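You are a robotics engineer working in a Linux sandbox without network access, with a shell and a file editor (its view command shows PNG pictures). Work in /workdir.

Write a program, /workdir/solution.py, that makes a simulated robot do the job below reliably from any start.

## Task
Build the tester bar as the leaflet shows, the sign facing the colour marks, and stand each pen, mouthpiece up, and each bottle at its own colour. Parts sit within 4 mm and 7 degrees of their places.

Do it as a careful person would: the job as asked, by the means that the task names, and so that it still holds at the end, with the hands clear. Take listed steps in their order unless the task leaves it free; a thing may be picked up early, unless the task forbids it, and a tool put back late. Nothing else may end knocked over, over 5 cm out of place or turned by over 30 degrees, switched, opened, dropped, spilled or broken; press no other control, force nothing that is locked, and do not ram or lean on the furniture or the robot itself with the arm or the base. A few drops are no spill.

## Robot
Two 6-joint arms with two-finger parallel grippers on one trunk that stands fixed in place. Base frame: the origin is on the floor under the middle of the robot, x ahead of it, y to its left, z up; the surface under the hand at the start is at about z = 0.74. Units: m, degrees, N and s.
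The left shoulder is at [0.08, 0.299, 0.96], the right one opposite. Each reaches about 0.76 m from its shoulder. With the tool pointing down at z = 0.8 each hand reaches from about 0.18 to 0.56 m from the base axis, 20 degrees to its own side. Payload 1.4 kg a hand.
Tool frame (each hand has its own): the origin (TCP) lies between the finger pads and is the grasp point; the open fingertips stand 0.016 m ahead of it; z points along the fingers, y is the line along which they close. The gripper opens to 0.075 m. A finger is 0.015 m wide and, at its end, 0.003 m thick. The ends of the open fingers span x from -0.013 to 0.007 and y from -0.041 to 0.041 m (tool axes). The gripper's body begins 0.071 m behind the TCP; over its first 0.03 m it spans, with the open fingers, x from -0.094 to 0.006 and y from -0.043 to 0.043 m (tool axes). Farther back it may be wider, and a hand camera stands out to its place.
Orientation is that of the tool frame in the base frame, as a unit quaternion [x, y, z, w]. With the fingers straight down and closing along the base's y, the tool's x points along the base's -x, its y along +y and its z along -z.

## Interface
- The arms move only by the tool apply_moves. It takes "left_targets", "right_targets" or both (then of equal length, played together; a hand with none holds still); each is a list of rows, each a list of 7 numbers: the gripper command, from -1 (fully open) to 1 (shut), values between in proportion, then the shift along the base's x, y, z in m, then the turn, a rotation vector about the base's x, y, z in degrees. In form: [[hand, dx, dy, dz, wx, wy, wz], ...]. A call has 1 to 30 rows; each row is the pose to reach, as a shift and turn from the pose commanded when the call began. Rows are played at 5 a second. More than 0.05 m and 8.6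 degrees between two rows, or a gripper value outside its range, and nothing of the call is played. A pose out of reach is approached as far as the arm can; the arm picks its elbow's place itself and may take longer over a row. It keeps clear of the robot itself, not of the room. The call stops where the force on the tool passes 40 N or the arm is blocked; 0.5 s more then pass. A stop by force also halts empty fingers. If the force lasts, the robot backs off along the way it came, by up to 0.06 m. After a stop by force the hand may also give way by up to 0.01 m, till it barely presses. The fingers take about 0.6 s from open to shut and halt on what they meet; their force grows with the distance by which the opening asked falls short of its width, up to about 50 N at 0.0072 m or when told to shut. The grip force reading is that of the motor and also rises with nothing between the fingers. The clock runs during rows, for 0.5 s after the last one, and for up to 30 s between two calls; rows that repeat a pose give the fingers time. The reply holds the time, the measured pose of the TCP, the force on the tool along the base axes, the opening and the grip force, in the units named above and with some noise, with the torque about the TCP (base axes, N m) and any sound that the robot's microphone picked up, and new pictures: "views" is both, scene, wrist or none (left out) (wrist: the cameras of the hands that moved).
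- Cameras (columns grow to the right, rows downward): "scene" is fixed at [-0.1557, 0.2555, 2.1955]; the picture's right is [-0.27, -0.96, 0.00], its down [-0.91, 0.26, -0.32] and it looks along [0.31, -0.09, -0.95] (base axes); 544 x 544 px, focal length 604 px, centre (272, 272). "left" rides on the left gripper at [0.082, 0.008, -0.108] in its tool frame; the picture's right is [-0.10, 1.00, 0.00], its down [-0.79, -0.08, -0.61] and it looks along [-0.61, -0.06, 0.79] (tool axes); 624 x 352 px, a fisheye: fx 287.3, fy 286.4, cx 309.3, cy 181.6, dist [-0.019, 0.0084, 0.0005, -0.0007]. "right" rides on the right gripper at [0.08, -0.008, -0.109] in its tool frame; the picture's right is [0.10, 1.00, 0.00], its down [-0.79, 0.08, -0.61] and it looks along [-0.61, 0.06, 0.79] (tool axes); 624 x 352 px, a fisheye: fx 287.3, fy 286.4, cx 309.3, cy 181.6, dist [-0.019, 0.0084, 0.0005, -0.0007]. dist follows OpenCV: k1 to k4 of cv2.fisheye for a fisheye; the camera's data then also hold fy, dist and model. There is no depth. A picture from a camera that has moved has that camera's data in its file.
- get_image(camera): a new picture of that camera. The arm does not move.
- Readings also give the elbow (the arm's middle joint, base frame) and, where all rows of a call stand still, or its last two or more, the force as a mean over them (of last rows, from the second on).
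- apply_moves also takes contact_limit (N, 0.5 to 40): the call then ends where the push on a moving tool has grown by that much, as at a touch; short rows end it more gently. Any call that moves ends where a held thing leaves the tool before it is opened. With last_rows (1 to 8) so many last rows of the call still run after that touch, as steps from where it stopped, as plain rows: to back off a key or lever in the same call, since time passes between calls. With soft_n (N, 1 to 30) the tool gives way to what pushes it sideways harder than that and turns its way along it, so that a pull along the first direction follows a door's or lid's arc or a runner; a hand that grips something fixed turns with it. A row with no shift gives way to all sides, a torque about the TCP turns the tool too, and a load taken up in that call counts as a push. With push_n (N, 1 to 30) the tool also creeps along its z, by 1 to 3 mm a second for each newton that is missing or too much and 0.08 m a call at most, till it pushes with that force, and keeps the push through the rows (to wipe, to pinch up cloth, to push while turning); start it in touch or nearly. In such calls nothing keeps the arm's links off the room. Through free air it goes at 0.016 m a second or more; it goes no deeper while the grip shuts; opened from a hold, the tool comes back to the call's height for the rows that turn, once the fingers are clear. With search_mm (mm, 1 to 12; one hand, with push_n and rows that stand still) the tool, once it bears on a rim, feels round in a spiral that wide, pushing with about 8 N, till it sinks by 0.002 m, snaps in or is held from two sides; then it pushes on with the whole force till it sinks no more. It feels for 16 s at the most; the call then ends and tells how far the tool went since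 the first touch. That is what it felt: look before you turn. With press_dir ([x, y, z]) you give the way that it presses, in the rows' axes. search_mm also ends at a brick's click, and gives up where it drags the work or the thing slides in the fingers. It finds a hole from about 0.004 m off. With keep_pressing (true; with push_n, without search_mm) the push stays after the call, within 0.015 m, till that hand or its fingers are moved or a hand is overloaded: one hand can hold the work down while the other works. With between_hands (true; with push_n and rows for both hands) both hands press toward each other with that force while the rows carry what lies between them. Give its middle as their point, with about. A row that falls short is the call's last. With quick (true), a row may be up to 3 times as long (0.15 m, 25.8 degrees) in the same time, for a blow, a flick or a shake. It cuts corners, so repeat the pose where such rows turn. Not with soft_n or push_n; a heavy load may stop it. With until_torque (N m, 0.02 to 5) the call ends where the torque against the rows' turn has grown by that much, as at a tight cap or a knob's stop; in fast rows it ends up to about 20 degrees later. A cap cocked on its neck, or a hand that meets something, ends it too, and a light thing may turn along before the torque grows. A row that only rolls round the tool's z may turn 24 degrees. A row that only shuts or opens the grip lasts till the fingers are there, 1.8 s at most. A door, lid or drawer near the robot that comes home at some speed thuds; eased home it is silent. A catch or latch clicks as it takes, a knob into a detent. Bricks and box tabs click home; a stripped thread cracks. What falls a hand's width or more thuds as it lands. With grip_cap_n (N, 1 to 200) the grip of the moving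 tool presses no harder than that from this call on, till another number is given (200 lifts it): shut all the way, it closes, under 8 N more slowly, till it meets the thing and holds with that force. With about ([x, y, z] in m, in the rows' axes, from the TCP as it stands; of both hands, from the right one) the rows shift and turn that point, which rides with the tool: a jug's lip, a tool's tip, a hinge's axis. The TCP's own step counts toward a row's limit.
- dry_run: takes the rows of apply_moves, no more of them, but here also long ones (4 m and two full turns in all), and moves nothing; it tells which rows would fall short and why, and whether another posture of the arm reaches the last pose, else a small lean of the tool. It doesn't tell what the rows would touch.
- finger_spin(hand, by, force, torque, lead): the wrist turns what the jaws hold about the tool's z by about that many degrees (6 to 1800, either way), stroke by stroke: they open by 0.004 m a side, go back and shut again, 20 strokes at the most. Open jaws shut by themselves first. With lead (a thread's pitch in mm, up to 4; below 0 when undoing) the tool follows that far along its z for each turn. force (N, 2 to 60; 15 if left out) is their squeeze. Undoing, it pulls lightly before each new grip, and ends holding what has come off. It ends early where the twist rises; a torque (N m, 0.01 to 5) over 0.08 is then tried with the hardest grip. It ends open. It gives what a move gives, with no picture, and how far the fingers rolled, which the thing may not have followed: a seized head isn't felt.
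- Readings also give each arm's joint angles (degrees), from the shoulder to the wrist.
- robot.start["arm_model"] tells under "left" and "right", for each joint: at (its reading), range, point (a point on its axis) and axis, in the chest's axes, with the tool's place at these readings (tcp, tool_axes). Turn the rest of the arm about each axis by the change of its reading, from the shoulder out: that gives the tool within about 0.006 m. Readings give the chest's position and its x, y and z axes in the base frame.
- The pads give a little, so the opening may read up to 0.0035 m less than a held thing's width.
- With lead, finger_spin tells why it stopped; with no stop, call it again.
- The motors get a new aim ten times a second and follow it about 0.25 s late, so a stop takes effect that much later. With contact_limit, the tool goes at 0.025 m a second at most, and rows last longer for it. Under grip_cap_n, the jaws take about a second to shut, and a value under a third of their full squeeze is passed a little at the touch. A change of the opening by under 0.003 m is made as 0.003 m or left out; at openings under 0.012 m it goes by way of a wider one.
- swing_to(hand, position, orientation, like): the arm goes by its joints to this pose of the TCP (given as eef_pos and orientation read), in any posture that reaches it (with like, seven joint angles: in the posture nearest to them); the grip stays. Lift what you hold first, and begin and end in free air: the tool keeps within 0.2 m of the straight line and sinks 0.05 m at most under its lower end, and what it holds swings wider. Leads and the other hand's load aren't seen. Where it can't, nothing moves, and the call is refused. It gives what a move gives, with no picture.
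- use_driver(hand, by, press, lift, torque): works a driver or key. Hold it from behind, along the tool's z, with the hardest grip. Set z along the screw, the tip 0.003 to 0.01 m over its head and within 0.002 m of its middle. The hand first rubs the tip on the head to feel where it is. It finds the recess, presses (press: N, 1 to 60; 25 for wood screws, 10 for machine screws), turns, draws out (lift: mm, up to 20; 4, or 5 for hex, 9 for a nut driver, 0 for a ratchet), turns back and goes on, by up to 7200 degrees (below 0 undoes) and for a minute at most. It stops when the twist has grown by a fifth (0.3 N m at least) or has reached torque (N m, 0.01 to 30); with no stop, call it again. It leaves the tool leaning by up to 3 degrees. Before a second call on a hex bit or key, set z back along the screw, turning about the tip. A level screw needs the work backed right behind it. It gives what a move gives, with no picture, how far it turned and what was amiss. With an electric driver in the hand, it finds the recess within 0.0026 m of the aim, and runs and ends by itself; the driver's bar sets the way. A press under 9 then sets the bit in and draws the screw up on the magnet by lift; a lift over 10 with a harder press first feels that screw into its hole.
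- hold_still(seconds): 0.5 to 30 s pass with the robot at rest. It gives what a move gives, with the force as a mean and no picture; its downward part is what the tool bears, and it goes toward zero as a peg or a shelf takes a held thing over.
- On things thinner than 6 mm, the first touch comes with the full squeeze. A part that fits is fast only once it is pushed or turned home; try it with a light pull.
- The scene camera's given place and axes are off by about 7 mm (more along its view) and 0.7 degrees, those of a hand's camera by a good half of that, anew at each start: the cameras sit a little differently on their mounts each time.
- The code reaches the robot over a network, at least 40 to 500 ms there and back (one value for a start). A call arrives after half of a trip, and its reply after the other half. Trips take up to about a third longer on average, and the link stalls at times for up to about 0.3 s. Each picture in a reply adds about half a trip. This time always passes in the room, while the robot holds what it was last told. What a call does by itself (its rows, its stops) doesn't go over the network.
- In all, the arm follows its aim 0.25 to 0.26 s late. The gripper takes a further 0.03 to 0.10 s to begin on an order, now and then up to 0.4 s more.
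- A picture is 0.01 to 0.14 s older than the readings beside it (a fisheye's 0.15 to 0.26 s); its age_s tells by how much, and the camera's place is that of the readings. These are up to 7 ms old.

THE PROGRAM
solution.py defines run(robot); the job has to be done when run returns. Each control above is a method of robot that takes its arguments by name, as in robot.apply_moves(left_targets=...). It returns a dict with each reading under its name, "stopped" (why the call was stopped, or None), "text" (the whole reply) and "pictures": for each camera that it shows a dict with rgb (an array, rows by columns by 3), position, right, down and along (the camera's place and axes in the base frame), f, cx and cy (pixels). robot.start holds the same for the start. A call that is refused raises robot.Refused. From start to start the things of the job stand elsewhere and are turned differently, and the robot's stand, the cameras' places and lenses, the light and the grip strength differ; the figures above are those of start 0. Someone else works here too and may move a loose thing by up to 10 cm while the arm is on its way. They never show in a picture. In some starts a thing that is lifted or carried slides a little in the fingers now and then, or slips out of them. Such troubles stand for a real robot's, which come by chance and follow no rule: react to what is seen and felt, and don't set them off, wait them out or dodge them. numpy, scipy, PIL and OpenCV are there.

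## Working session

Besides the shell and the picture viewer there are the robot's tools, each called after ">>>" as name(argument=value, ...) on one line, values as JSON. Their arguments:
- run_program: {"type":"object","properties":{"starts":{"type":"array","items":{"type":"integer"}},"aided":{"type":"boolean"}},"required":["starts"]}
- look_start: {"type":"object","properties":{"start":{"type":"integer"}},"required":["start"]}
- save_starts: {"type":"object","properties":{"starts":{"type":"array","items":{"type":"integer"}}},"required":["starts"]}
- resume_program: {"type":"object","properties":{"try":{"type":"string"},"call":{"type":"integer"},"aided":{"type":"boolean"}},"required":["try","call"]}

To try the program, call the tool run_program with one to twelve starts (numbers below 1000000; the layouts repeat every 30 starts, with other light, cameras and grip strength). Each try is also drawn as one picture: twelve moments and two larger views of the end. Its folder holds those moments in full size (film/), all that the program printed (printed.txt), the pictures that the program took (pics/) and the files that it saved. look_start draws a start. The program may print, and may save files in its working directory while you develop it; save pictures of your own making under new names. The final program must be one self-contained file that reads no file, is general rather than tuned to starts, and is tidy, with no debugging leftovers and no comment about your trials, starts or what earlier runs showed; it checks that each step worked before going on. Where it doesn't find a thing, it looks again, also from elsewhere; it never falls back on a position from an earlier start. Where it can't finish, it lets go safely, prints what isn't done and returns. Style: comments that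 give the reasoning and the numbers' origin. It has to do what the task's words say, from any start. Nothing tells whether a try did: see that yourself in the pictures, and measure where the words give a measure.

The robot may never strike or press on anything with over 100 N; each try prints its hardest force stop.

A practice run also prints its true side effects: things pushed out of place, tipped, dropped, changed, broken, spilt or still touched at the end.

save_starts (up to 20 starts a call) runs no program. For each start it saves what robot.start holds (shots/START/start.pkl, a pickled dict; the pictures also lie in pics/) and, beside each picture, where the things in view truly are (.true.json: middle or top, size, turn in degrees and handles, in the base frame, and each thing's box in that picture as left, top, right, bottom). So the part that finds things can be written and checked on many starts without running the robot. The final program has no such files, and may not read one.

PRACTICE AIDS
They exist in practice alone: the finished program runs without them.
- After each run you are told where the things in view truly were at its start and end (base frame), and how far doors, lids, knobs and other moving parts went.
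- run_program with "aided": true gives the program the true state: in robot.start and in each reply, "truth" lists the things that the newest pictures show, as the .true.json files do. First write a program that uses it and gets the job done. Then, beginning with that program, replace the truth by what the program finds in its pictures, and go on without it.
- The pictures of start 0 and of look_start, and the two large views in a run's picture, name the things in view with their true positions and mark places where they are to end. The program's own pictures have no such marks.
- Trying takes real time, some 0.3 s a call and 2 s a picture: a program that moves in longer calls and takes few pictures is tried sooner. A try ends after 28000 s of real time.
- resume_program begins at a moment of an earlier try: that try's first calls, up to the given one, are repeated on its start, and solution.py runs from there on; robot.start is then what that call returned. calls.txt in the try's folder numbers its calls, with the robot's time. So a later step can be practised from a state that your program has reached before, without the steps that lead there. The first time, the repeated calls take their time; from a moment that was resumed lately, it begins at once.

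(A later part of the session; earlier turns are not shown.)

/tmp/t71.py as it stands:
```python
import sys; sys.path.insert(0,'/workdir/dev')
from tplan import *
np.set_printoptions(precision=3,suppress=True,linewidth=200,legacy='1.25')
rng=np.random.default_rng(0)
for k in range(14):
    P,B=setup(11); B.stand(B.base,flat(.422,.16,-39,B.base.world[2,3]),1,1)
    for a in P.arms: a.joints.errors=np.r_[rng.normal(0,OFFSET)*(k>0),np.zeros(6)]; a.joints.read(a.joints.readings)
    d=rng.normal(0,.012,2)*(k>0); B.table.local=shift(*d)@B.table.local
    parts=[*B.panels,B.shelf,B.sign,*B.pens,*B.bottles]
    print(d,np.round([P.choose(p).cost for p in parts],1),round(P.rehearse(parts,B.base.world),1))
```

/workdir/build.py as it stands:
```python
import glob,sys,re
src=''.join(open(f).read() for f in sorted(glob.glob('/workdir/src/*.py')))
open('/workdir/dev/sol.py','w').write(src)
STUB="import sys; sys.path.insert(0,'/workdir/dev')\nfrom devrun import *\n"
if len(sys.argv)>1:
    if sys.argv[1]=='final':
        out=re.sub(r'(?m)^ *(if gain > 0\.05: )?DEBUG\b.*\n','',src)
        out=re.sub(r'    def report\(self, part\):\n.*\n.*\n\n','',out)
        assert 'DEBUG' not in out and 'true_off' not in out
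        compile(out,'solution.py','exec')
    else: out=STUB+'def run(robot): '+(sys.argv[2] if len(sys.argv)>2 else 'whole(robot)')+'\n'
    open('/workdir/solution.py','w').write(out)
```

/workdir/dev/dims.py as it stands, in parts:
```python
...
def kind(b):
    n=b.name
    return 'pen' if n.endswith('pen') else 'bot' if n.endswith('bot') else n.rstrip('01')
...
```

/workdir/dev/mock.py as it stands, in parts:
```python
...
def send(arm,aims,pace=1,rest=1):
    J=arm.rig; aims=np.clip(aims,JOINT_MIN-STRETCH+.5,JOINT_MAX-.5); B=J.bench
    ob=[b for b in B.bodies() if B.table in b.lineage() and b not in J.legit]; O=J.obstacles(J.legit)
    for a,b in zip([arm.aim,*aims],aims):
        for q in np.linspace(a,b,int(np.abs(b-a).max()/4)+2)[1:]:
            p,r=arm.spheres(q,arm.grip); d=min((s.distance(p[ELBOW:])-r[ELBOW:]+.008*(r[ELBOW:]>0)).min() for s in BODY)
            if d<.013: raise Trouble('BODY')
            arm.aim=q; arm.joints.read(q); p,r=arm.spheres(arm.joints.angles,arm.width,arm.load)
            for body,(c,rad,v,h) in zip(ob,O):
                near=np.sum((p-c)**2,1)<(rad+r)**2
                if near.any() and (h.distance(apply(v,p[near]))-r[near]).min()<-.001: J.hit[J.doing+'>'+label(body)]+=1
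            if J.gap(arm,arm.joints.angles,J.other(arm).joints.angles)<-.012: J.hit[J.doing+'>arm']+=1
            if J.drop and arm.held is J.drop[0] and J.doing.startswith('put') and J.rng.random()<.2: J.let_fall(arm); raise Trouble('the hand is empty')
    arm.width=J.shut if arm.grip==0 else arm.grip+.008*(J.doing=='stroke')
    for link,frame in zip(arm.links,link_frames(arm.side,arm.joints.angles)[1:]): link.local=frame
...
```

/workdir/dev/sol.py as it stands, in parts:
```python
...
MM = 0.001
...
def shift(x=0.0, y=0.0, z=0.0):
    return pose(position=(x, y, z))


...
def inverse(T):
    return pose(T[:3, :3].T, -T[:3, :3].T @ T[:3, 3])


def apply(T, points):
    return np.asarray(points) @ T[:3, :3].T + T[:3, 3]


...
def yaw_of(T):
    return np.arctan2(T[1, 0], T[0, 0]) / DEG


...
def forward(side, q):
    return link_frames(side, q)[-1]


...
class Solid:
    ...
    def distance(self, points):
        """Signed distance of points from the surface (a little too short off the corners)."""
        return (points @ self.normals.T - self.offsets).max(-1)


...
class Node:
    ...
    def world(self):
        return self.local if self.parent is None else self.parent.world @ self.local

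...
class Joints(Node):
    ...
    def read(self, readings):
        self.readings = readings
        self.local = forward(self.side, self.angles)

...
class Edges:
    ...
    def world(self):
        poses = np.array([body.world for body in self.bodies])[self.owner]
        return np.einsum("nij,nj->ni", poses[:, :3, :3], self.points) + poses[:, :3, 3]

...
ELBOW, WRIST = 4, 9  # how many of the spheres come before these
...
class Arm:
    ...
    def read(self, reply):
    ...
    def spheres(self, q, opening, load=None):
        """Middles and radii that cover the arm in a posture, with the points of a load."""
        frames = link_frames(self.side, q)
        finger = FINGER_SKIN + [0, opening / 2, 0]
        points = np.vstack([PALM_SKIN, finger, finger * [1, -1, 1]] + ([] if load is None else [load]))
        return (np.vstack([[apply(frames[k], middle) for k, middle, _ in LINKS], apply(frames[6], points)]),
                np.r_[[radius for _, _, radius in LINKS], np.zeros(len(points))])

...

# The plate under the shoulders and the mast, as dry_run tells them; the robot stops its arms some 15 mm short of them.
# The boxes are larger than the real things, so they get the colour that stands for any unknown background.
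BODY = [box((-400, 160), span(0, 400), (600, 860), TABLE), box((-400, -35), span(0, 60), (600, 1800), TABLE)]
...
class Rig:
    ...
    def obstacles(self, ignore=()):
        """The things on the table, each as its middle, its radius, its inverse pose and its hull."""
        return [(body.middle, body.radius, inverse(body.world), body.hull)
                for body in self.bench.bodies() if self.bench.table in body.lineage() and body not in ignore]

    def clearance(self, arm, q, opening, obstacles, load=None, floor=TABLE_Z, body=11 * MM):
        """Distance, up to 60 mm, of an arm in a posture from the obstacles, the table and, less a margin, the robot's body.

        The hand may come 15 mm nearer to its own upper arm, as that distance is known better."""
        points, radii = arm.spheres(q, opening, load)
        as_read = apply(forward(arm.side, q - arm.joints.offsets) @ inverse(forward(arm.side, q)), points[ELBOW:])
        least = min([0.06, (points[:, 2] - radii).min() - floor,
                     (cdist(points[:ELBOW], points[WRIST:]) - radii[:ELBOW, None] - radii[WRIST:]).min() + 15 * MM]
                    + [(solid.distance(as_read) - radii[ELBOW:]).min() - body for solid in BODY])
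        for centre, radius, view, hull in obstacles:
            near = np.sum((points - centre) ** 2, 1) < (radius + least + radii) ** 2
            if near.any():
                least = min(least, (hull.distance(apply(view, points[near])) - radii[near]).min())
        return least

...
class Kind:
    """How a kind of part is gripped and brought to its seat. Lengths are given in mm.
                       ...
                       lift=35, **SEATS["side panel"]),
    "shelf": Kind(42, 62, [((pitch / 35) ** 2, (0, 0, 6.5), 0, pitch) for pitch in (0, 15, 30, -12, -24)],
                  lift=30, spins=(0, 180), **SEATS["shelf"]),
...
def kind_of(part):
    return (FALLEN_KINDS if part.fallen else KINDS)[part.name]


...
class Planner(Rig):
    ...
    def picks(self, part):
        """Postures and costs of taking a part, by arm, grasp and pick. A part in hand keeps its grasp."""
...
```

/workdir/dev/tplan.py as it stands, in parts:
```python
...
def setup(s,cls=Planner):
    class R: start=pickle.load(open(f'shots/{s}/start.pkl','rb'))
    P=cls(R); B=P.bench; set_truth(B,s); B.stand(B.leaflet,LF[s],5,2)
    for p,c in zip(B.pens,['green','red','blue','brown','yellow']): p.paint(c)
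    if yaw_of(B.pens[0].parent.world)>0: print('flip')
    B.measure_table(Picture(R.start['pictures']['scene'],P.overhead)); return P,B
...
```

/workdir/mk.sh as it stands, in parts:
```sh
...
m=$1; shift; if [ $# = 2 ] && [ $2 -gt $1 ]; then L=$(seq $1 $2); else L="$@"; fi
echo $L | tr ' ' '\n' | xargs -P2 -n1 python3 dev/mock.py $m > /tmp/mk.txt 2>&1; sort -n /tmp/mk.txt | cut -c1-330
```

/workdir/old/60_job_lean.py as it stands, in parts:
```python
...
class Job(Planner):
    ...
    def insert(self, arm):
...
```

```bash
cd /workdir && sed -n 300,580p src/60_job.py; grep -n "LINKS" -A14 src/10_geom.py | head -60
```

```text
            if plan.arm:
                options.append((plan.cost + min(self.cost_from(part, place, seat), 50), plan, place))
                if options[-1][0] < 4 + len(options) / 2:  # the longer the search, the less is asked
                    break
        if not options:
            raise Trouble(f"the {label(part)} cannot be taken to a free spot")
        _, plan, place = min(options, key=first)
        self.shunned[part, plan.arm, plan.grasp] += 0.7
        if not plan.arm.held:
            self.fetch(part, plan)
        self.put(plan.arm, table, inverse(table.world) @ place, [])
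        self.look_at(part, plan.arm, self.picture(plan.arm))

    # ------------------------------------------------------------ taking a part

    def fetch(self, part, plan):
        bench, arm, kind = self.bench, plan.arm, kind_of(part)
        standoff, near, entry, held, lifted, righted = kind.pick_poses[plan.grasp, plan.pick]
        _, tip = kind.picks[plan.pick]
        arm.grip = kind.opening
        self.approach(arm, part, [standoff, near])
        stood = part.world
        if joint_room(arm.solve(stood @ np.array([entry, held, lifted]))).min() < 0:
            raise Trouble(f"the {label(part)} needs another grasp")
        arm.settle(stood @ entry, tolerance=2 * MM)
        if tip:  # the far finger draws the sign's top along
            arm.grip = 0.016
            with contextlib.suppress(Trouble):  # the robot stops if the sign, cocked between the fingers, comes free
                arm.line(stood @ held, 0.2)
            arm.settle(stood @ held, tolerance=4 * MM)
        arm.grip = 0
        arm.send([arm.aim], rest=3)
        DEBUG("width", arm.width)
        if abs(arm.width + 0.8 * MM - kind.width) > 2.2 * MM:
            arm.set_grip(kind.opening)
            arm.line(stood @ standoff)
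            if part.parent is bench.table:
                self.look_at(part, arm, self.picture(arm))
            else:
                self.check(part)
            raise Trouble(f"the fingers missed the {label(part)}")
        # The pads centre the part and turn it into their plane; within that plane it stays as it stood.
        off = inverse(arm.tool) @ stood @ held
        local = shift(off[0, 3], 0, off[2, 3]) @ turn("y", rotation_vector(off)[1] / DEG) @ inverse(kind.grasps[plan.grasp])
        arm.held, arm.plan, self.source = part, plan, (part.parent, part.local)
        bench.hang(part, arm.joints, arm.tool @ local, np.zeros(6))
        bench.loosen(part, SLIDING if tip else GRIPPED, arm.tool)
        arm.line(shift(*(stood @ (lifted - held))[:3, 3]) @ arm.tool, 0.3)
        if tip:  # a tipped block may stay wedged on the sign by one end; it drops off, from low down, as the sign comes upright
            arm.line(stood @ righted, 0.3)
        self.lift_clear(arm)

    def lift_clear(self, arm):
        """Raise a held part straight out of the tester bar, if it is in it or close over it."""
        base, part, kind = self.bench.base, arm.held, kind_of(arm.held)
        # It is taken both as last seen and as first gripped, so that no misread picture leaves it caught in a hole.
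        feet = apply(inverse(base.world), [T[:3, 3] for T in (part.world, arm.tool @ inverse(kind.grasps[arm.plan.grasp]))])
        if np.all(np.abs(feet[:, :2]) < (0.135, 0.065), axis=1).any():
            rise = self.seat(part)[2, 3] + kind.gates[0] + 0.025 - feet[:, 2].min()
            if rise > 3 * MM:
                arm.line(shift(z=rise) @ arm.tool, 0.3)

    # ------------------------------------------------------------ putting it in its place

    def report(self, part):
        off = inverse(self.bench.base.world @ self.seat(part)) @ part.world
        return (off[:3, 3] / MM).round(1), (off[:2, 2] / DEG).round(1), round(yaw_of(off), 1), self.true_off(part)

    def post_watcher(self, arm, target, toward, busy):
        """Bring the other hand's camera to where it sees a point. Returns that arm, or None if it cannot."""
        watcher = self.other(arm)
        for q in itertools.islice(self.viewpoints(watcher, target, 0.22, toward, busy), 0, 0 if watcher.held else 6):
            spare, way = self.route(watcher, q)
            if spare > -0.2 * ROOMY:
                with contextlib.suppress(Trouble):
                    watcher.follow(way)
                    return watcher
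        if min(self.gap(arm, q, watcher.joints.angles) for q in busy) < ROOMY:
            self.park(watcher)
        return None

    def put(self, arm, root, place, gates):
        """Bring the held part to a place in a thing's frame and let it go there. Returns the arm that watched."""
        part, kind = arm.held, kind_of(arm.held)
        plan = self.choose(part, root.world @ place)
        if not plan.arm:
            raise Trouble(f"the {label(part)}'s place is out of reach")
        spin = turn("z", kind.puts[plan.put])
        seating = Seating(self, arm, root, place @ spin)
        planned = seating.goal()
        self.travel(arm, arm.solve(seating.tool(max(gates, default=0) + HOVER_UP) @ shift(z=-HOVER_BACK)))
        if len(gates):
            seating.watcher = self.post_watcher(arm, seating.goal(gates[0] + 0.01)[:3, 3], yaw_of(root.world) + kind.sides,
                                                arm.solve(kind.put_poses(planned, plan.grasp)[0]))
        seating.observe()
        if np.any(np.greater(apart(planned, seating.goal()), (0.02, 8))):
            raise Trouble(f"the {root.name} has moved")
        seating.lower(gates)
        # Once let go, a part settles most of the way into its place.
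        height, arm.held = abs(seating.misses()[:, 2].mean()), None
        part.fallen = root is self.bench.table and is_fallen(part, root.world @ place)
        settled = blend(root.world @ place, part.world @ inverse(spin), 0.3)
        self.bench.hang(part, root, settled, spread((1, 1, max(height / MM, 1)), 1.5))
        arm.set_grip(kind.opening)
        arm.line(arm.tool @ shift(z=-0.05))
        return seating.watcher

    def mount(self, part):
        """Bring a part to its seat, and see that it sits there."""
        base = self.bench.base
        plan = self.choose(part, base.world @ self.seat(part))
        DEBUG("plan", label(part), plan.cost, plan.arm and plan.arm.side, plan[2:])
        if not plan.arm and part.fallen:
            return self.set_aside(part, base.world[None])
        if not plan.arm:
            self.arranged = None
            if part.name == "bottle":  # from another spot, another grasp may suit both it and its seat
                return self.set_aside(part, base.world[None])
            raise Trouble(f"the {label(part)} is out of reach")
        self.shunned[part, plan.arm, plan.grasp] += 0.7  # another try then takes another grasp
        if not plan.arm.held:
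            self.fetch(part, plan)
        watcher = self.put(plan.arm, base, self.seat(part), kind_of(part).gates)
        self.check(part, [eye for eye in (watcher, plan.arm) if eye])

    def sits(self, part):
        """Whether a part is in its seat, to within some three quarters of the 4 mm and 7 degrees allowed."""
        off = inverse(self.bench.base.world @ self.seat(part)) @ part.world
        return np.abs(apply(off, part.centre) - part.centre).max() < 3.2 * MM and tilt_of(off) < 6

    def views(self, part, eyes):
        """Pictures of a part: from where some hands are, and then from each of its good sides."""
        yield from map(self.picture, eyes)
        target = apply(part.world, part.centre + (0, 0, 0.4 * np.ptp(part.corners[:, 2])))
        for side in kind_of(part).sides:
            toward = yaw_of(part.parent.world) + side
            arm = min(self.arms, key=lambda arm: abs(wrap(heading(arm.side, target) - toward)) / 200
                      + np.linalg.norm(target - shoulder(arm.side)) + bool(arm.held))
            if self.face(arm, target, 0.22, toward):
                yield self.picture(arm)

    def check(self, part, eyes=()):
        """Make sure that a part is on its stand or, if it is on the base, that it sits in its seat and so is done."""
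        bench, seen = self.bench, 0
        self.done.discard(part)
        for picture in self.views(part, eyes):
            if self.find(picture, part.parent) and not self.edge_on(picture, part):
                share = self.locate(picture, part, ASTRAY, None, CLEAR_GAIN)
                DEBUG("placed", round(share, 2), self.report(part))
                # The edges of yellow on wood are faint, so the colours may make up for some of them.
                shown = share >= SHOWN or share >= SHOWN - 0.15 and part.colour == "yellow" and self.borne_out(picture, part)
                seen += shown
                if shown and part.parent is bench.base and self.sits(part):
                    return self.done.add(part)
                if seen == 2:
                    break
        if not seen:
            bench.lose(part)
        if not seen or part.parent is bench.base:
            raise Trouble(f"the {label(part)} does not sit in its place")

    # ------------------------------------------------------------ the whole

    def inspect(self):
        """Look the finished bar over, as later steps may have disturbed earlier ones."""
        base, shown = self.bench.base, collections.Counter()
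        for arm, aside in zip(self.arms, (-25, 25)):
            self.look_at(base, arm, aside=wrap(yaw_of(base.world) + 90 + aside - heading(arm.side, base.world[:3, 3])))
            for part in self.parts:
                shown[part] = np.fmax(shown[part], self.shares[part])
            DEBUG("inspect", [round(self.shares[part], 2) for part in self.parts])
        for part in self.parts:
            if shown[part] < SHOWN or not self.sits(part):
                self.check(part)
        self.inspected = True

    def step(self, parts):
        """Do the next thing that is needed for the first of these parts."""
        bench, base = self.bench, self.bench.base
        if any(root.lost for root in bench.roots):
            self.hunt()
        elif not bench.pens[0].colour:
            self.read_colours()
        elif not parts:
            self.inspect()
        elif self.arranged is None:
            for arm in self.arms:
                if arm.held:
                    self.park(arm)
            self.arrange(parts)
        elif np.any(np.greater(apart(self.arranged, base.world), (0.02, 8))) and self.rehearse(parts, base.world) == np.inf:
            self.arranged = base.world  # should sliding it back fail, the parts in reach can still be done
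            self.arrange(parts)
        else:
            self.mount(parts[0])

    def recover(self):
        """After a trouble, see what the hands still hold, and take them clear of the things."""
        self.call("hold_still", seconds=0.5)
        for arm in self.arms:
            if arm.bereft:
                self.trace(arm)
            elif arm.held:
                self.lift_clear(arm)
            elif any(hull.distance(apply(view, arm.tool[:3, 3])) < 0.04 for _, _, view, hull in self.obstacles()):
                if arm.grip < arm.width:
                    arm.set_grip(min(arm.width + 0.012, FULL_OPENING))
                arm.line(arm.tool @ shift(z=-0.06))  # any other way might take along what is between the fingers

    def trace(self, arm):
        """Look for a part that has slipped out of the fingers close over its stand or its seat; else it is lost."""
        bench, part, arm.held = self.bench, arm.held, None
        print(f"the {label(part)} has slipped out of the fingers")
        over = [(root, root.world @ place) for root, place in (self.source, (bench.base, self.seat(part)))
                if root is not bench.table and np.linalg.norm((root.world @ place - part.world)[:2, 3]) < 0.03]
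        if over:
            bench.hang(part, *over[-1], ASTRAY)
            part.fallen = False
        else:
            bench.lose(part)
        arm.line(arm.tool @ shift(z=-0.03))
        arm.set_grip(FULL_OPENING / 2)
        if over:
            self.check(part)

    def work(self):
        """Take steps until all is done and inspected, or until one part has used up its tries."""
        tries = collections.Counter()
        while not self.inspected:
            parts = [part for part in self.parts if part not in self.done]
            tries[len(parts)] += 3 if any(root.lost for root in self.bench.roots) else 1  # a hunt is many looks in itself
            if tries[len(parts)] > 14:
                return
            try:
                self.step(parts)
            except Trouble as trouble:
                print(trouble)
                with contextlib.suppress(Trouble):
                    self.recover()

    def set_down(self, arm):
        """Lower what a hand holds to a free spot of the table, and let it go there."""
        part = arm.held
        for spot in self.free_spots(part, self.bench.base.world[None], apply(flat(*shoulder(arm.side)[:2], 0), (0.3, 0, 0))[:2]):
            T = flat(*spot, heading(arm.side, spot) - yaw_of(arm.tool) + 180) @ pose(arm.tool[:3, :3])
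            T[2, 3] = TABLE_Z + 2 * MM - apply(T, arm.load)[:, 2].min()
            over = arm.solve(shift(z=0.02) @ T)
            if strain(arm.solve(T)) < np.inf and self.clearance(arm, over, 0, self.obstacles(), arm.load) > 0.01:
                self.travel(arm, arm.solve(shift(z=0.06) @ T))
                with contextlib.suppress(Trouble):  # the part may meet the table early
                    arm.settle(T)
                arm.held = None
                self.bench.lose(part)
                arm.set_grip(FULL_OPENING)
                return arm.line(shift(z=0.1) @ arm.tool)

    def finish(self):
        """Leave the hands empty and clear, and tell what is not done."""
        for arm in self.arms:
            with contextlib.suppress(Trouble):
                if arm.held:
                    self.set_down(arm)
            with contextlib.suppress(Trouble):
                self.park(arm, 88)
        undone = [label(part) for part in self.parts if part not in self.done]
        print("not done: " + ", ".join(undone) if undone else "all parts are in their places" if self.inspected
              else "all parts were put in their places, but the last look at them failed")


def run(robot):
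    job = Job(robot)
    try:
        with contextlib.suppress(Trouble):  # what the first look misses is hunted for later
            job.survey()
        job.work()
    finally:
        job.finish()
```

```bash
cd /workdir && python3 - <<'E'
import sys; sys.path.insert(0,'dev'); from ed import *
sub(R,"# The plate under the shoulders and the mast, as dry_run tells them; the robot stops its arms some 15 mm short of them.\n",
"# The plate under the shoulders and the mast, as dry_run tells them. It stops a finger up to 5 mm short of them, a camera 12 mm.\n")
sub(R,"""        as_read = apply(forward(arm.side, q - arm.joints.offsets) @ inverse(forward(arm.side, q)), points[ELBOW:])
""","""        as_read = apply(forward(arm.side, q - arm.joints.offsets) @ inverse(forward(arm.side, q)), points[ELBOW:])
        margins = np.where(radii > 0, radii + body, min(body, 3 * MM))[ELBOW:]  # less for the gripper than for the spheres
""")
sub(R,"[(solid.distance(as_read) - radii[ELBOW:]).min() - body for solid in BODY])","[(solid.distance(as_read) - margins).min() for solid in BODY])")
sub(P,'"shelf": Kind(42, 62, [((pitch / 35) ** 2, (0, 0, 6.5)','"shelf": Kind(42, 60, [((pitch / 35) ** 2, (0, 0, 6.5)')
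s=open('dev/mock.py').read()
s=s.replace("d=min((s.distance(p[ELBOW:])-r[ELBOW:]+.008*(r[ELBOW:]>0)).min() for s in BODY)","d=min((s.distance(p[ELBOW:])-r[ELBOW:]-.005*(np.arange(len(r))==14)[ELBOW:]).min() for s in BODY)").replace("if d<.013: raise","if d<.004: raise")
open('dev/mock.py','w').write(s)
E
python3 build.py dev >/dev/null; export OMP_NUM_THREADS=1; time python3 /tmp/t71.py; cat mk.sh
```

```text
[-0. -0.] [0.1 0.1 0.2 0.2 0.1 0.3 0.3 0.3 0.2 0.  0.  0.  0.1 0. ] 10.7
[-0.01 -0.01] [0.1 0.1 inf 0.2 0.1 0.3 0.3 0.4 0.2 0.  0.  0.  1.9 0. ] inf
[-0.02  0.02] [0.1 0.1 inf 0.1 0.1 0.3 0.3 0.3 0.2 0.  0.1 0.  1.6 0. ] inf
[-0.02  0.  ] [0.1 0.1 inf 0.2 0.1 0.3 0.3 0.3 0.2 0.  0.  0.  0.1 0. ] inf
[ 0.01 -0.03] [0.1 0.1 0.8 0.2 0.1 0.3 0.3 0.4 0.2 0.  0.  0.  0.1 0. ] 11.9
[-0.   -0.01] [0.1 0.1 1.6 0.2 0.1 0.3 0.3 0.4 0.2 0.  0.  0.  0.2 0. ] 11.9
[ 0.   -0.01] [0.1 0.1 0.1 0.2 0.1 0.3 0.3 0.4 0.2 0.  0.  0.  0.5 0. ] 10.8
[-0.01  0.  ] [0.1 0.1 0.1 0.2 0.1 0.3 0.3 0.3 0.2 0.  0.  0.  0.8 0. ] 10.7
[-0.   -0.01] [0.1 0.1 0.5 0.2 0.1 0.3 0.3 0.4 0.2 0.  0.  0.  0.3 0. ] 10.6
[-0.03  0.01] [0.1 0.1 inf 0.1 0.1 0.3 0.3 0.3 0.2 0.  0.1 0.  4.  0. ] inf
[-0.01 -0.01] [0.1 0.1 1.6 0.2 0.1 0.3 0.3 0.4 0.2 0.  0.  0.  0.2 0. ] 12.1
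[ 0.   -0.02] [0.1 0.1 1.  0.2 0.1 0.3 0.3 0.4 0.2 0.  0.  0.  0.1 0. ] 11.7
[-0.   -0.01] [0.1 0.1 0.2 0.2 0.1 0.3 0.3 0.4 0.2 0.  0.  0.  0.  0. ] 10.3
[-0.    0.02] [0.1 0.1 0.3 0.2 0.1 0.3 0.3 0.3 0.2 0.  0.  0.  0.1 0. ] 11.3
#!/bin/bash
# mk.sh MODE FROM TO : mock runs on both CPUs
export OMP_NUM_THREADS=1; cd /workdir
m=$1; shift; if [ $# = 2 ] && [ $2 -gt $1 ]; then L=$(seq $1 $2); else L="$@"; fi
echo $L | tr ' ' '\n' | xargs -P2 -n1 python3 dev/mock.py $m > /tmp/mk.txt 2>&1; sort -n /tmp/mk.txt | cut -c1-330
real	0m43.404s
user	0m43.065s
sys	0m0.253s
```

```bash
cd /workdir && cat > /tmp/t71b.py <<'E'
import sys; sys.path.insert(0,'/workdir/dev')
from tplan import *
np.set_printoptions(precision=3,suppress=True,linewidth=200,legacy='1.25')
for dx in (0,-.005,-.01,-.015,-.02,-.03):
    P,B=setup(11); B.table.local=shift(dx,0)@B.table.local
    part=B.shelf; kind=kind_of(part); po,co=P.picks(part)
    print(dx,part.world[:3,3],round(yaw_of(part.world)))
    ob=P.obstacles([part,part.parent]); arm=P.arms[0]
    for g in range(len(kind.grasps)):
        for k in range(len(kind.picks)):
            if co[0,g,k]<np.inf:
                out=[]
                for q in po[0,g,k][:5]:
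                    p,r=arm.spheres(q,kind.opening); d=BODY[0].distance(p[ELBOW:])-r[ELBOW:]
                    out.append(f"{d.min()/MM:.0f}@{d.argmin()+ELBOW}/{P.clearance(arm,q,kind.opening,ob,floor=TABLE_Z-.01)/MM:.0f}")
                print('  ',g,k,round(co[0,g,k],1),out)
E
OMP_NUM_THREADS=1 python3 /tmp/t71b.py; sed -n 160,184p src/20_shapes.py
```

```text
0 [0.23 0.34 0.75] -87
   0 0 0.2 ['23@976/20', '16@978/13', '16@978/13', '16@978/13', '16@978/13']
   0 1 0.1 ['21@391/18', '13@325/10', '13@325/10', '13@325/10', '13@325/10']
   1 0 0.7 ['19@976/16', '14@978/11', '15@978/12', '15@978/12', '15@978/12']
   1 1 0.4 ['23@630/20', '14@297/11', '12@296/9', '12@296/9', '13@297/10']
   2 1 2.1 ['20@564/17', '16@311/13', '14@296/11', '14@296/11', '15@341/12']
   3 0 0.3 ['21@719/18', '17@978/14', '16@978/13', '16@978/13', '16@978/13']
   3 1 0.2 ['16@389/13', '13@357/10', '13@341/10', '13@341/10', '13@341/10']
   4 0 0.7 ['21@877/18', '18@978/15', '17@978/13', '17@978/13', '17@978/14']
   4 1 0.6 ['13@468/10', '13@393/10', '13@357/10', '13@357/10', '13@357/10']
-0.005 [0.23 0.34 0.75] -87
   0 0 0.2 ['19@977/16', '11@978/8', '11@978/8', '11@978/8', '11@978/8']
   0 1 0.1 ['17@414/14', '9@341/6', '9@341/6', '9@341/6', '9@341/6']
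   1 0 0.7 ['16@976/13', '9@978/6', '10@978/7', '10@978/7', '10@978/7']
   1 1 0.4 ['18@630/15', '9@297/6', '7@296/4', '7@296/4', '8@297/5']
   2 1 2.2 ['16@633/13', '11@341/8', '9@296/6', '9@296/6', '11@357/8']
   3 0 0.3 ['17@671/14', '12@978/9', '11@978/8', '11@978/8', '11@978/8']
   3 1 0.2 ['13@389/10', '8@372/5', '8@357/5', '8@357/5', '8@357/5']
   4 0 0.7 ['16@845/13', '13@978/10', '12@978/9', '12@978/9', '12@978/9']
   4 1 0.6 ['10@495/7', '8@416/5', '8@373/5', '8@373/5', '8@373/5']
-0.01 [0.22 0.34 0.75] -87
   0 0 0.2 ['17@868/14', '6@978/3', '6@978/3', '6@978/3', '6@978/3']
   0 1 0.1 ['15@490/12', '4@341/1', '4@341/1', '4@341/1', '4@341/1']
   1 0 0.8 ['12@977/9', '4@978/1', '5@978/2', '5@978/2', '5@978/2']
   1 1 0.4 ['16@630/13', '4@311/1', '4@311/1', '4@311/1', '4@311/1']
   2 1 2.3 ['12@633/9', '6@357/3', '4@296/1', '4@296/1', '6@373/3']
   3 0 0.3 ['13@643/10', '7@978/4', '6@978/3', '6@978/3', '6@978/3']
   3 1 0.2 ['10@391/7', '3@373/0', '4@372/1', '4@372/1', '4@372/1']
   4 0 0.7 ['12@787/9', '8@978/5', '7@978/4', '7@978/4', '7@978/4']
   4 1 0.6 ['9@495/6', '4@441/1', '4@393/1', '4@393/1', '4@393/1']
-0.015 [0.22 0.34 0.75] -87
   0 0 0.2 ['13@934/10', '1@978/-2', '1@978/-2', '1@978/-2', '1@978/-2']
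   0 1 0.1 ['11@409/8', '-1@357/-4', '-1@357/-4', '-1@357/-4', '-1@357/-4']
   1 0 0.9 ['11@934/8', '-1@978/-4', '-0@978/-3', '-0@978/-3', '-0@978/-3']
   1 1 0.5 ['11@631/8', '-0@341/-3', '-1@311/-4', '-1@311/-4', '-0@357/-3']
   2 1 2.4 ['10@630/7', '2@373/-1', '-1@297/-4', '-1@297/-4', '2@416/-1']
   3 0 0.3 ['10@685/7', '2@978/-1', '1@978/-2', '1@978/-2', '1@978/-2']
   3 1 0.2 ['6@414/3', '-1@393/-4', '-1@373/-4', '-1@373/-4', '-1@373/-4']
   4 0 0.7 ['7@762/4', '3@978/-0', '2@978/-1', '2@978/-1', '2@978/-1']
   4 1 0.6 ['5@496/2', '-1@467/-4', '-1@415/-4', '-1@415/-4', '-1@415/-4']
-0.02 [0.21 0.34 0.75] -87
   0 0 0.3 ['11@971/8', '-3@978/-6', '-4@978/-7', '-4@978/-7', '-3@978/-6']
   0 1 0.1 ['9@434/6', '-6@373/-9', '-6@356/-9', '-6@356/-9', '-6@373/-9']
   1 0 0.9 ['7@971/4', '-6@978/-9', '-5@978/-8', '-5@978/-8', '-5@978/-8']
   1 1 0.5 ['9@588/6', '-4@373/-7', '-6@325/-9', '-6@325/-9', '-5@393/-8']
   2 1 2.5 ['5@630/2', '-3@416/-6', '-6@297/-9', '-6@297/-9', '-3@441/-6']
   3 0 0.3 ['7@785/4', '-3@978/-6', '-4@978/-7', '-4@978/-7', '-3@978/-6']
   3 1 0.2 ['4@432/1', '-6@415/-9', '-6@393/-9', '-6@393/-9', '-6@393/-9']
   4 0 0.7 ['2@719/-1', '-2@978/-5', '-3@978/-6', '-3@978/-6', '-3@978/-6']
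   4 1 0.6 ['1@497/-2', '-6@468/-9', '-6@416/-9', '-6@416/-9', '-6@416/-9']
-0.03 [0.2  0.34 0.75] -87
   0 0 0.5 ['2@972/-1', '-13@979/-16', '-14@978/-17', '-14@978/-17', '-13@979/-16']
   0 1 0.1 ['1@454/-2', '-15@393/-18', '-15@393/-18', '-15@393/-18', '-15@393/-18']
   1 0 1.1 ['-0@972/-3', '-15@979/-18', '-15@978/-18', '-15@978/-18', '-14@979/-17']
   1 1 0.7 ['2@557/-1', '-13@499/-16', '-16@341/-19', '-16@341/-19', '-13@531/-16']
   2 1 2.8 ['-2@631/-5', '-12@468/-15', '-15@341/-18', '-15@341/-18', '-12@531/-15']
   3 0 0.4 ['2@755/-1', '-13@979/-16', '-14@978/-17', '-14@978/-17', '-13@979/-16']
   3 1 0.2 ['-2@434/-5', '-15@468/-18', '-16@416/-19', '-16@416/-19', '-16@416/-19']
   4 0 0.7 ['-6@671/-9', '-12@979/-15', '-13@978/-16', '-13@978/-16', '-12@979/-15']
   4 1 0.6 ['-2@492/-5', '-15@530/-18', '-15@467/-18', '-15@467/-18', '-15@467/-18']
        return [(x, sign * y, z) for x in (low, high) for y in (0, thick)]
    return [Solid(section(*a) + section(*b), DARK, edges=b[0] >= -30) for a, b in zip(FINGER, FINGER[1:])]


def palm_shape():
    """The gripper's body and the two motors behind it, in the tool's frame."""
    return [box((-94, 8), span(0, 46), (-100, -66), DARK, edges=False), drum(30, (-195, -100), DARK, -44, edges=False)]


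def link_shapes():
    """The upper arm and the forearm, in the frames of their joints."""
    return [box(span(0, 45), span(0, 45), (-50, 310), DARK, edges=False),
            box((-45, 285), span(0, 40), (20, 100), WHITE, edges=False)]


def skin(solids, spacing):
    """Points on the surfaces of solids, some mm apart, for telling clearances."""
    points = []
    for solid in solids:
        for a, b, c in () if solid.print_only else solid.corners[ConvexHull(solid.corners).simplices]:
            n = int(max(np.linalg.norm([b - a, c - a, c - b], axis=1)) / (0.7 * spacing * MM)) + 1
            points += [a + (b - a) * i / n + (c - a) * j / n for i in range(n + 1) for j in range(n + 1 - i)]
    points = np.vstack([solid.corners for solid in solids] + [points])
    return points[np.unique(np.round(points / (spacing * MM)), axis=0, return_index=True)[1]]
```

```bash
cd /workdir && python3 - <<'E'
import sys; sys.path.insert(0,'dev'); from ed import *
sub(R,"margins = np.where(radii > 0, radii + body, min(body, 3 * MM))[ELBOW:]  # less for the gripper than for the spheres","margins = np.where(radii > 0, radii + body, min(body, 0))[ELBOW:]  # the gripper's shape is ample as it is")
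sub(P,'"shelf": Kind(42, 60, [((pitch / 35) ** 2, (0, 0, 6.5)','"shelf": Kind(42, 56, [((pitch / 35) ** 2, (0, 0, 6.5)')
s=open('dev/mock.py').read()
s=s.replace("if d<.004: raise","if d<.002: raise")
open('dev/mock.py','w').write(s)
E
python3 build.py dev >/dev/null; export OMP_NUM_THREADS=1; time python3 /tmp/t71.py; ./mk.sh m 11 41 71 8 19 2 27 13 12 1
```

```text
[-0. -0.] [0.1 0.1 0.1 0.2 0.1 0.3 0.3 0.3 0.2 0.  0.  0.  0.1 0. ] 10.6
[-0.01 -0.01] [0.1 0.1 3.6 0.2 0.1 0.3 0.3 0.4 0.2 0.  0.  0.  1.1 0. ] inf
[-0.02  0.02] [0.1 0.1 inf 0.1 0.1 0.3 0.3 0.3 0.2 0.  0.1 0.  1.1 0. ] inf
[-0.02  0.  ] [0.1 0.1 2.4 0.2 0.1 0.3 0.3 0.3 0.2 0.  0.  0.  0.1 0. ] 13.0
[ 0.01 -0.03] [0.1 0.1 0.2 0.2 0.1 0.3 0.3 0.4 0.2 0.  0.  0.  0.1 0. ] 10.9
[-0.   -0.01] [0.1 0.1 0.4 0.2 0.1 0.3 0.3 0.4 0.2 0.  0.  0.  0.2 0. ] 10.5
[ 0.   -0.01] [0.1 0.1 0.1 0.2 0.1 0.3 0.3 0.4 0.2 0.  0.  0.  0.2 0. ] 10.5
[-0.01  0.  ] [0.1 0.1 0.1 0.2 0.1 0.3 0.3 0.3 0.2 0.  0.  0.  0.7 0. ] 10.6
[-0.   -0.01] [0.1 0.1 0.1 0.2 0.1 0.3 0.3 0.4 0.2 0.  0.  0.  0.2 0. ] 10.3
[-0.03  0.01] [0.1 0.1 inf 0.1 0.1 0.3 0.3 0.3 0.2 0.  0.1 0.  2.8 0. ] inf
[-0.01 -0.01] [0.1 0.1 0.3 0.2 0.1 0.3 0.3 0.4 0.2 0.  0.  0.  0.1 0. ] 10.7
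[ 0.   -0.02] [0.1 0.1 0.2 0.2 0.1 0.3 0.3 0.4 0.2 0.  0.  0.  0.1 0. ] 10.6
[-0.   -0.01] [0.1 0.1 0.1 0.2 0.1 0.3 0.3 0.4 0.2 0.  0.  0.  0.  0. ] 10.2
[-0.    0.02] [0.1 0.1 0.2 0.2 0.1 0.3 0.3 0.3 0.2 0.  0.  0.  0.  0. ] 11.1
1 ok 63s st1 c3 moved base [-0.05 -0.07]  
2 ok 55s st1 c5 moved panel block [ 0.07 -0.05]  
8 ok 51s st1 c2 moved panel block [-0.02  0.05]  
11 ok 41s st1 c1 moved pen block [0.04 0.02]  
12 ok 48s st1 c4  
13 ok 56s st1 c4 moved sign block [ 0.01 -0.06]  
19 ok 61s st1 c1 moved base [0.07 0.01]  
27 ok 41s st1 c5 moved pen block [0.02 0.04]  
41 ok 47s st1 c1 moved yellow bottle [-0.   -0.03]  
71 ok 67s st0 c1 moved base [-0.04 -0.01] {'a pose is out of reach': 1} {'->base': 1}
real	0m56.413s
user	0m56.217s
sys	0m0.184s
```

```bash
cd /workdir && sed -n 60,100p dev/mock.py; cat runs/037*72/printed.txt 2>/dev/null || ls runs | tail -30
```

```text
        s.within('stroke',s.bench.family(s.bench.base),super().stroke,way); s.strokes+=1; s.jiggle(s.bench.base,lambda:s.rng.uniform(0,.01),2,.001)
    def lift_clear(s,arm): return s.within('lift',[s.bench.base,s.bench.shelf]+s.bench.panels+[s.source[0]],super().lift_clear,arm)
def lower(s,gates,f=Seating.lower): s.job.legit=[s.job.bench.base,s.job.bench.shelf,*s.job.bench.panels,s.part]; return f(s,gates)
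Seating.lower=lower
def make(seed,mode):
    J,B=setup(seed%30,Mock); rng=J.rng=np.random.default_rng(seed); J.hit=collections.Counter(); J.watch=collections.Counter(); J.log=[]; J.strokes=0; J.cost=0
    for a in J.arms: a.joints.errors=np.r_[rng.normal(0,.7*OFFSET),np.zeros(6)]; a.joints.read(a.joints.readings)
    B.table.local=shift(*rng.normal(0,.008,2))@B.table.local
    for r in B.roots[1:]: J.jiggle(r,lambda:rng.uniform(0,.02),4)
    J.mover=B.roots[1+rng.choice(10,p=[.3,.12,.12,.13,.13]+[.04]*5)] if 'm' in mode and rng.random()<.8 else None
    if 'd' in mode: J.drop=[rng.choice([p for p in J.parts if p is not B.sign])]
    for a in J.arms: J.park(a)
    return J
def play(seed,mode):
    t=time.time(); out=io.StringIO(); J=make(seed,mode)
    with contextlib.redirect_stdout(out):
        try: J.work()
        except Exception: print('CRASH',traceback.format_exc()[-400:])
    tr=collections.Counter(l for l in out.getvalue().split('\n') if l and 'has moved' not in l and 'is empty' not in l)
    blind=sorted({k[0] for k in J.watch if not k[1]})
    if not J.inspected: J.robot=None; pickle.dump(J,open(f'/tmp/mock{seed}.pkl','wb'))
    print(seed,'ok' if J.inspected else 'FAIL',f'{time.time()-t:.0f}s st{J.strokes} c{J.cost:.0f}',*J.log,dict(tr) or '',dict(J.hit) or '',*(['blind']+blind if blind else []),flush=True); return J
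if __name__=='__main__':
    for seed in sys.argv[2:]: play(int(seed),sys.argv[1])
the base has moved
the base has moved
there is no place for the base from which all parts can be reached
something holds the left hand back
the right arm stopped: stopped in row 16 (right hand): the held thing left the tool; the commanded pose is now the measured one
the blue pen has slipped out of the fingers
the green bottle has moved
the green bottle is not where it was
all parts are in their places
```

```bash
cd /workdir && d=$(ls -d runs/037*72); ls $d | head; grep -n "hold_still\|swing" $d/calls.txt | cut -c1-200; sed -n 1,75p $d/calls.txt | cut -c1-150; cat dev/pv.py
```

```text
calls.txt
film
film.png
pics
printed.txt
solution.py
13:13 76.1 s hold_still
43:43 162.8 s hold_still
44:44 165.9 s hold_still
161:161 392.4 s hold_still
290:290 641.8 s swing_to
291:291 643.1 s hold_still
520:520 1165.9 s hold_still
531:531 1191.2 s hold_still
1 8.6 s apply_moves
2 16.1 s apply_moves
3 16.5 s get_image
4 51.8 s apply_moves
5 52.1 s get_image
6 56.4 s apply_moves
7 56.8 s get_image
8 65.7 s apply_moves
9 69.9 s apply_moves
10 70.2 s get_image
11 73.5 s apply_moves
12 73.9 s get_image
13 76.1 s hold_still
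14 85.2 s apply_moves
15 87.9 s apply_moves
16 88.3 s get_image
17 91.5 s apply_moves
18 91.8 s get_image
19 94.1 s apply_moves
20 95.6 s apply_moves
21 97.0 s apply_moves
22 98.3 s apply_moves
23 99.6 s apply_moves
24 100.9 s apply_moves
25 107.2 s apply_moves
26 108.5 s apply_moves
27 110.1 s apply_moves
28 113.6 s apply_moves
29 113.9 s get_image
30 121.3 s apply_moves
31 121.7 s get_image
32 125.4 s apply_moves
33 125.7 s get_image
34 128.3 s apply_moves
35 130.1 s apply_moves
36 132.8 s apply_moves
37 139.3 s apply_moves
38 145.2 s apply_moves
39 150.5 s apply_moves
40 158.3 s apply_moves
41 158.7 s get_image
42 159.2 s get_image
43 162.8 s hold_still
44 165.9 s hold_still
45 172.7 s apply_moves
46 174.2 s apply_moves
47 179.0 s apply_moves
48 182.9 s apply_moves
49 183.3 s get_image
50 183.8 s get_image
51 186.9 s apply_moves
52 188.4 s apply_moves
53 189.9 s apply_moves
54 191.7 s apply_moves
55 193.3 s apply_moves
56 194.8 s apply_moves
57 196.3 s apply_moves
58 196.6 s get_image
59 197.2 s get_image
60 199.0 s apply_moves
61 200.4 s apply_moves
62 201.9 s apply_moves
63 203.4 s apply_moves
64 203.8 s get_image
65 205.4 s apply_moves
66 205.8 s get_image
67 208.0 s apply_moves
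68 209.3 s apply_moves
69 211.2 s apply_moves
70 212.5 s apply_moves
71 212.8 s get_image
72 213.3 s get_image
73 215.5 s apply_moves
74 218.6 s apply_moves
75 218.9 s get_image
# pv.py run.start t0 t1 [every] : the program's pictures between two robot times
import sys,glob,cv2,numpy as np
run=sys.argv[1].replace('.','_start'); t0,t1=float(sys.argv[2]),float(sys.argv[3]); ev=int(sys.argv[4]) if len(sys.argv)>4 else 1
calls=[(int(l.split()[0]),float(l.split()[1])) for l in open(f'/workdir/runs/{run}/calls.txt') if 'get_image' in l]
files=sorted((f for f in glob.glob(f'/workdir/runs/{run}/pics/*.png') if '/000_' not in f),key=lambda f:int(f.split('/')[-1].split('_')[0]))
assert len(calls)==len(files)
ims=[]
for (c,t),f in [x for x in zip(calls,files) if t0<=x[0][1]<=t1][::ev]:
    im=cv2.imread(f); im=cv2.resize(im,(468,264),interpolation=cv2.INTER_AREA) if im.shape[0]!=im.shape[1] else np.pad(cv2.resize(im,(264,264)),((0,0),(0,204),(0,0)))
    cv2.putText(im,f'c{c} {t:.0f}s '+f.split('_')[-1][:1],(5,20),0,0.6,(0,0,255),2); ims.append(im)
while len(ims)%4: ims.append(ims[0]*0)
cv2.imwrite('/workdir/v/pv.png',np.vstack([np.hstack(ims[k:k+4]) for k in range(0,len(ims),4)])); print(len(ims))
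```

```bash
cd /workdir && python3 dev/pv.py 037.72 50 400 2 && sed -n 140,165p runs/037_start72/calls.txt | tr '\n' ';'
```

```text
24
140 358.5 s apply_moves;141 358.9 s get_image;142 359.4 s get_image;143 361.6 s apply_moves;144 362.9 s apply_moves;145 364.5 s apply_moves;146 365.7 s apply_moves;147 366.0 s get_image;148 366.6 s get_image;149 369.0 s apply_moves;150 372.1 s apply_moves;151 372.4 s get_image;152 378.3 s apply_moves;153 378.6 s get_image;154 382.4 s apply_moves;155 382.7 s get_image;156 385.5 s apply_moves;157 386.8 s apply_moves;158 388.4 s apply_moves;159 389.8 s apply_moves;160 391.0 s apply_moves;161 392.4 s hold_still;162 395.2 s apply_moves;163 397.1 s apply_moves;164 397.5 s get_image;165 400.2 s apply_moves;
```

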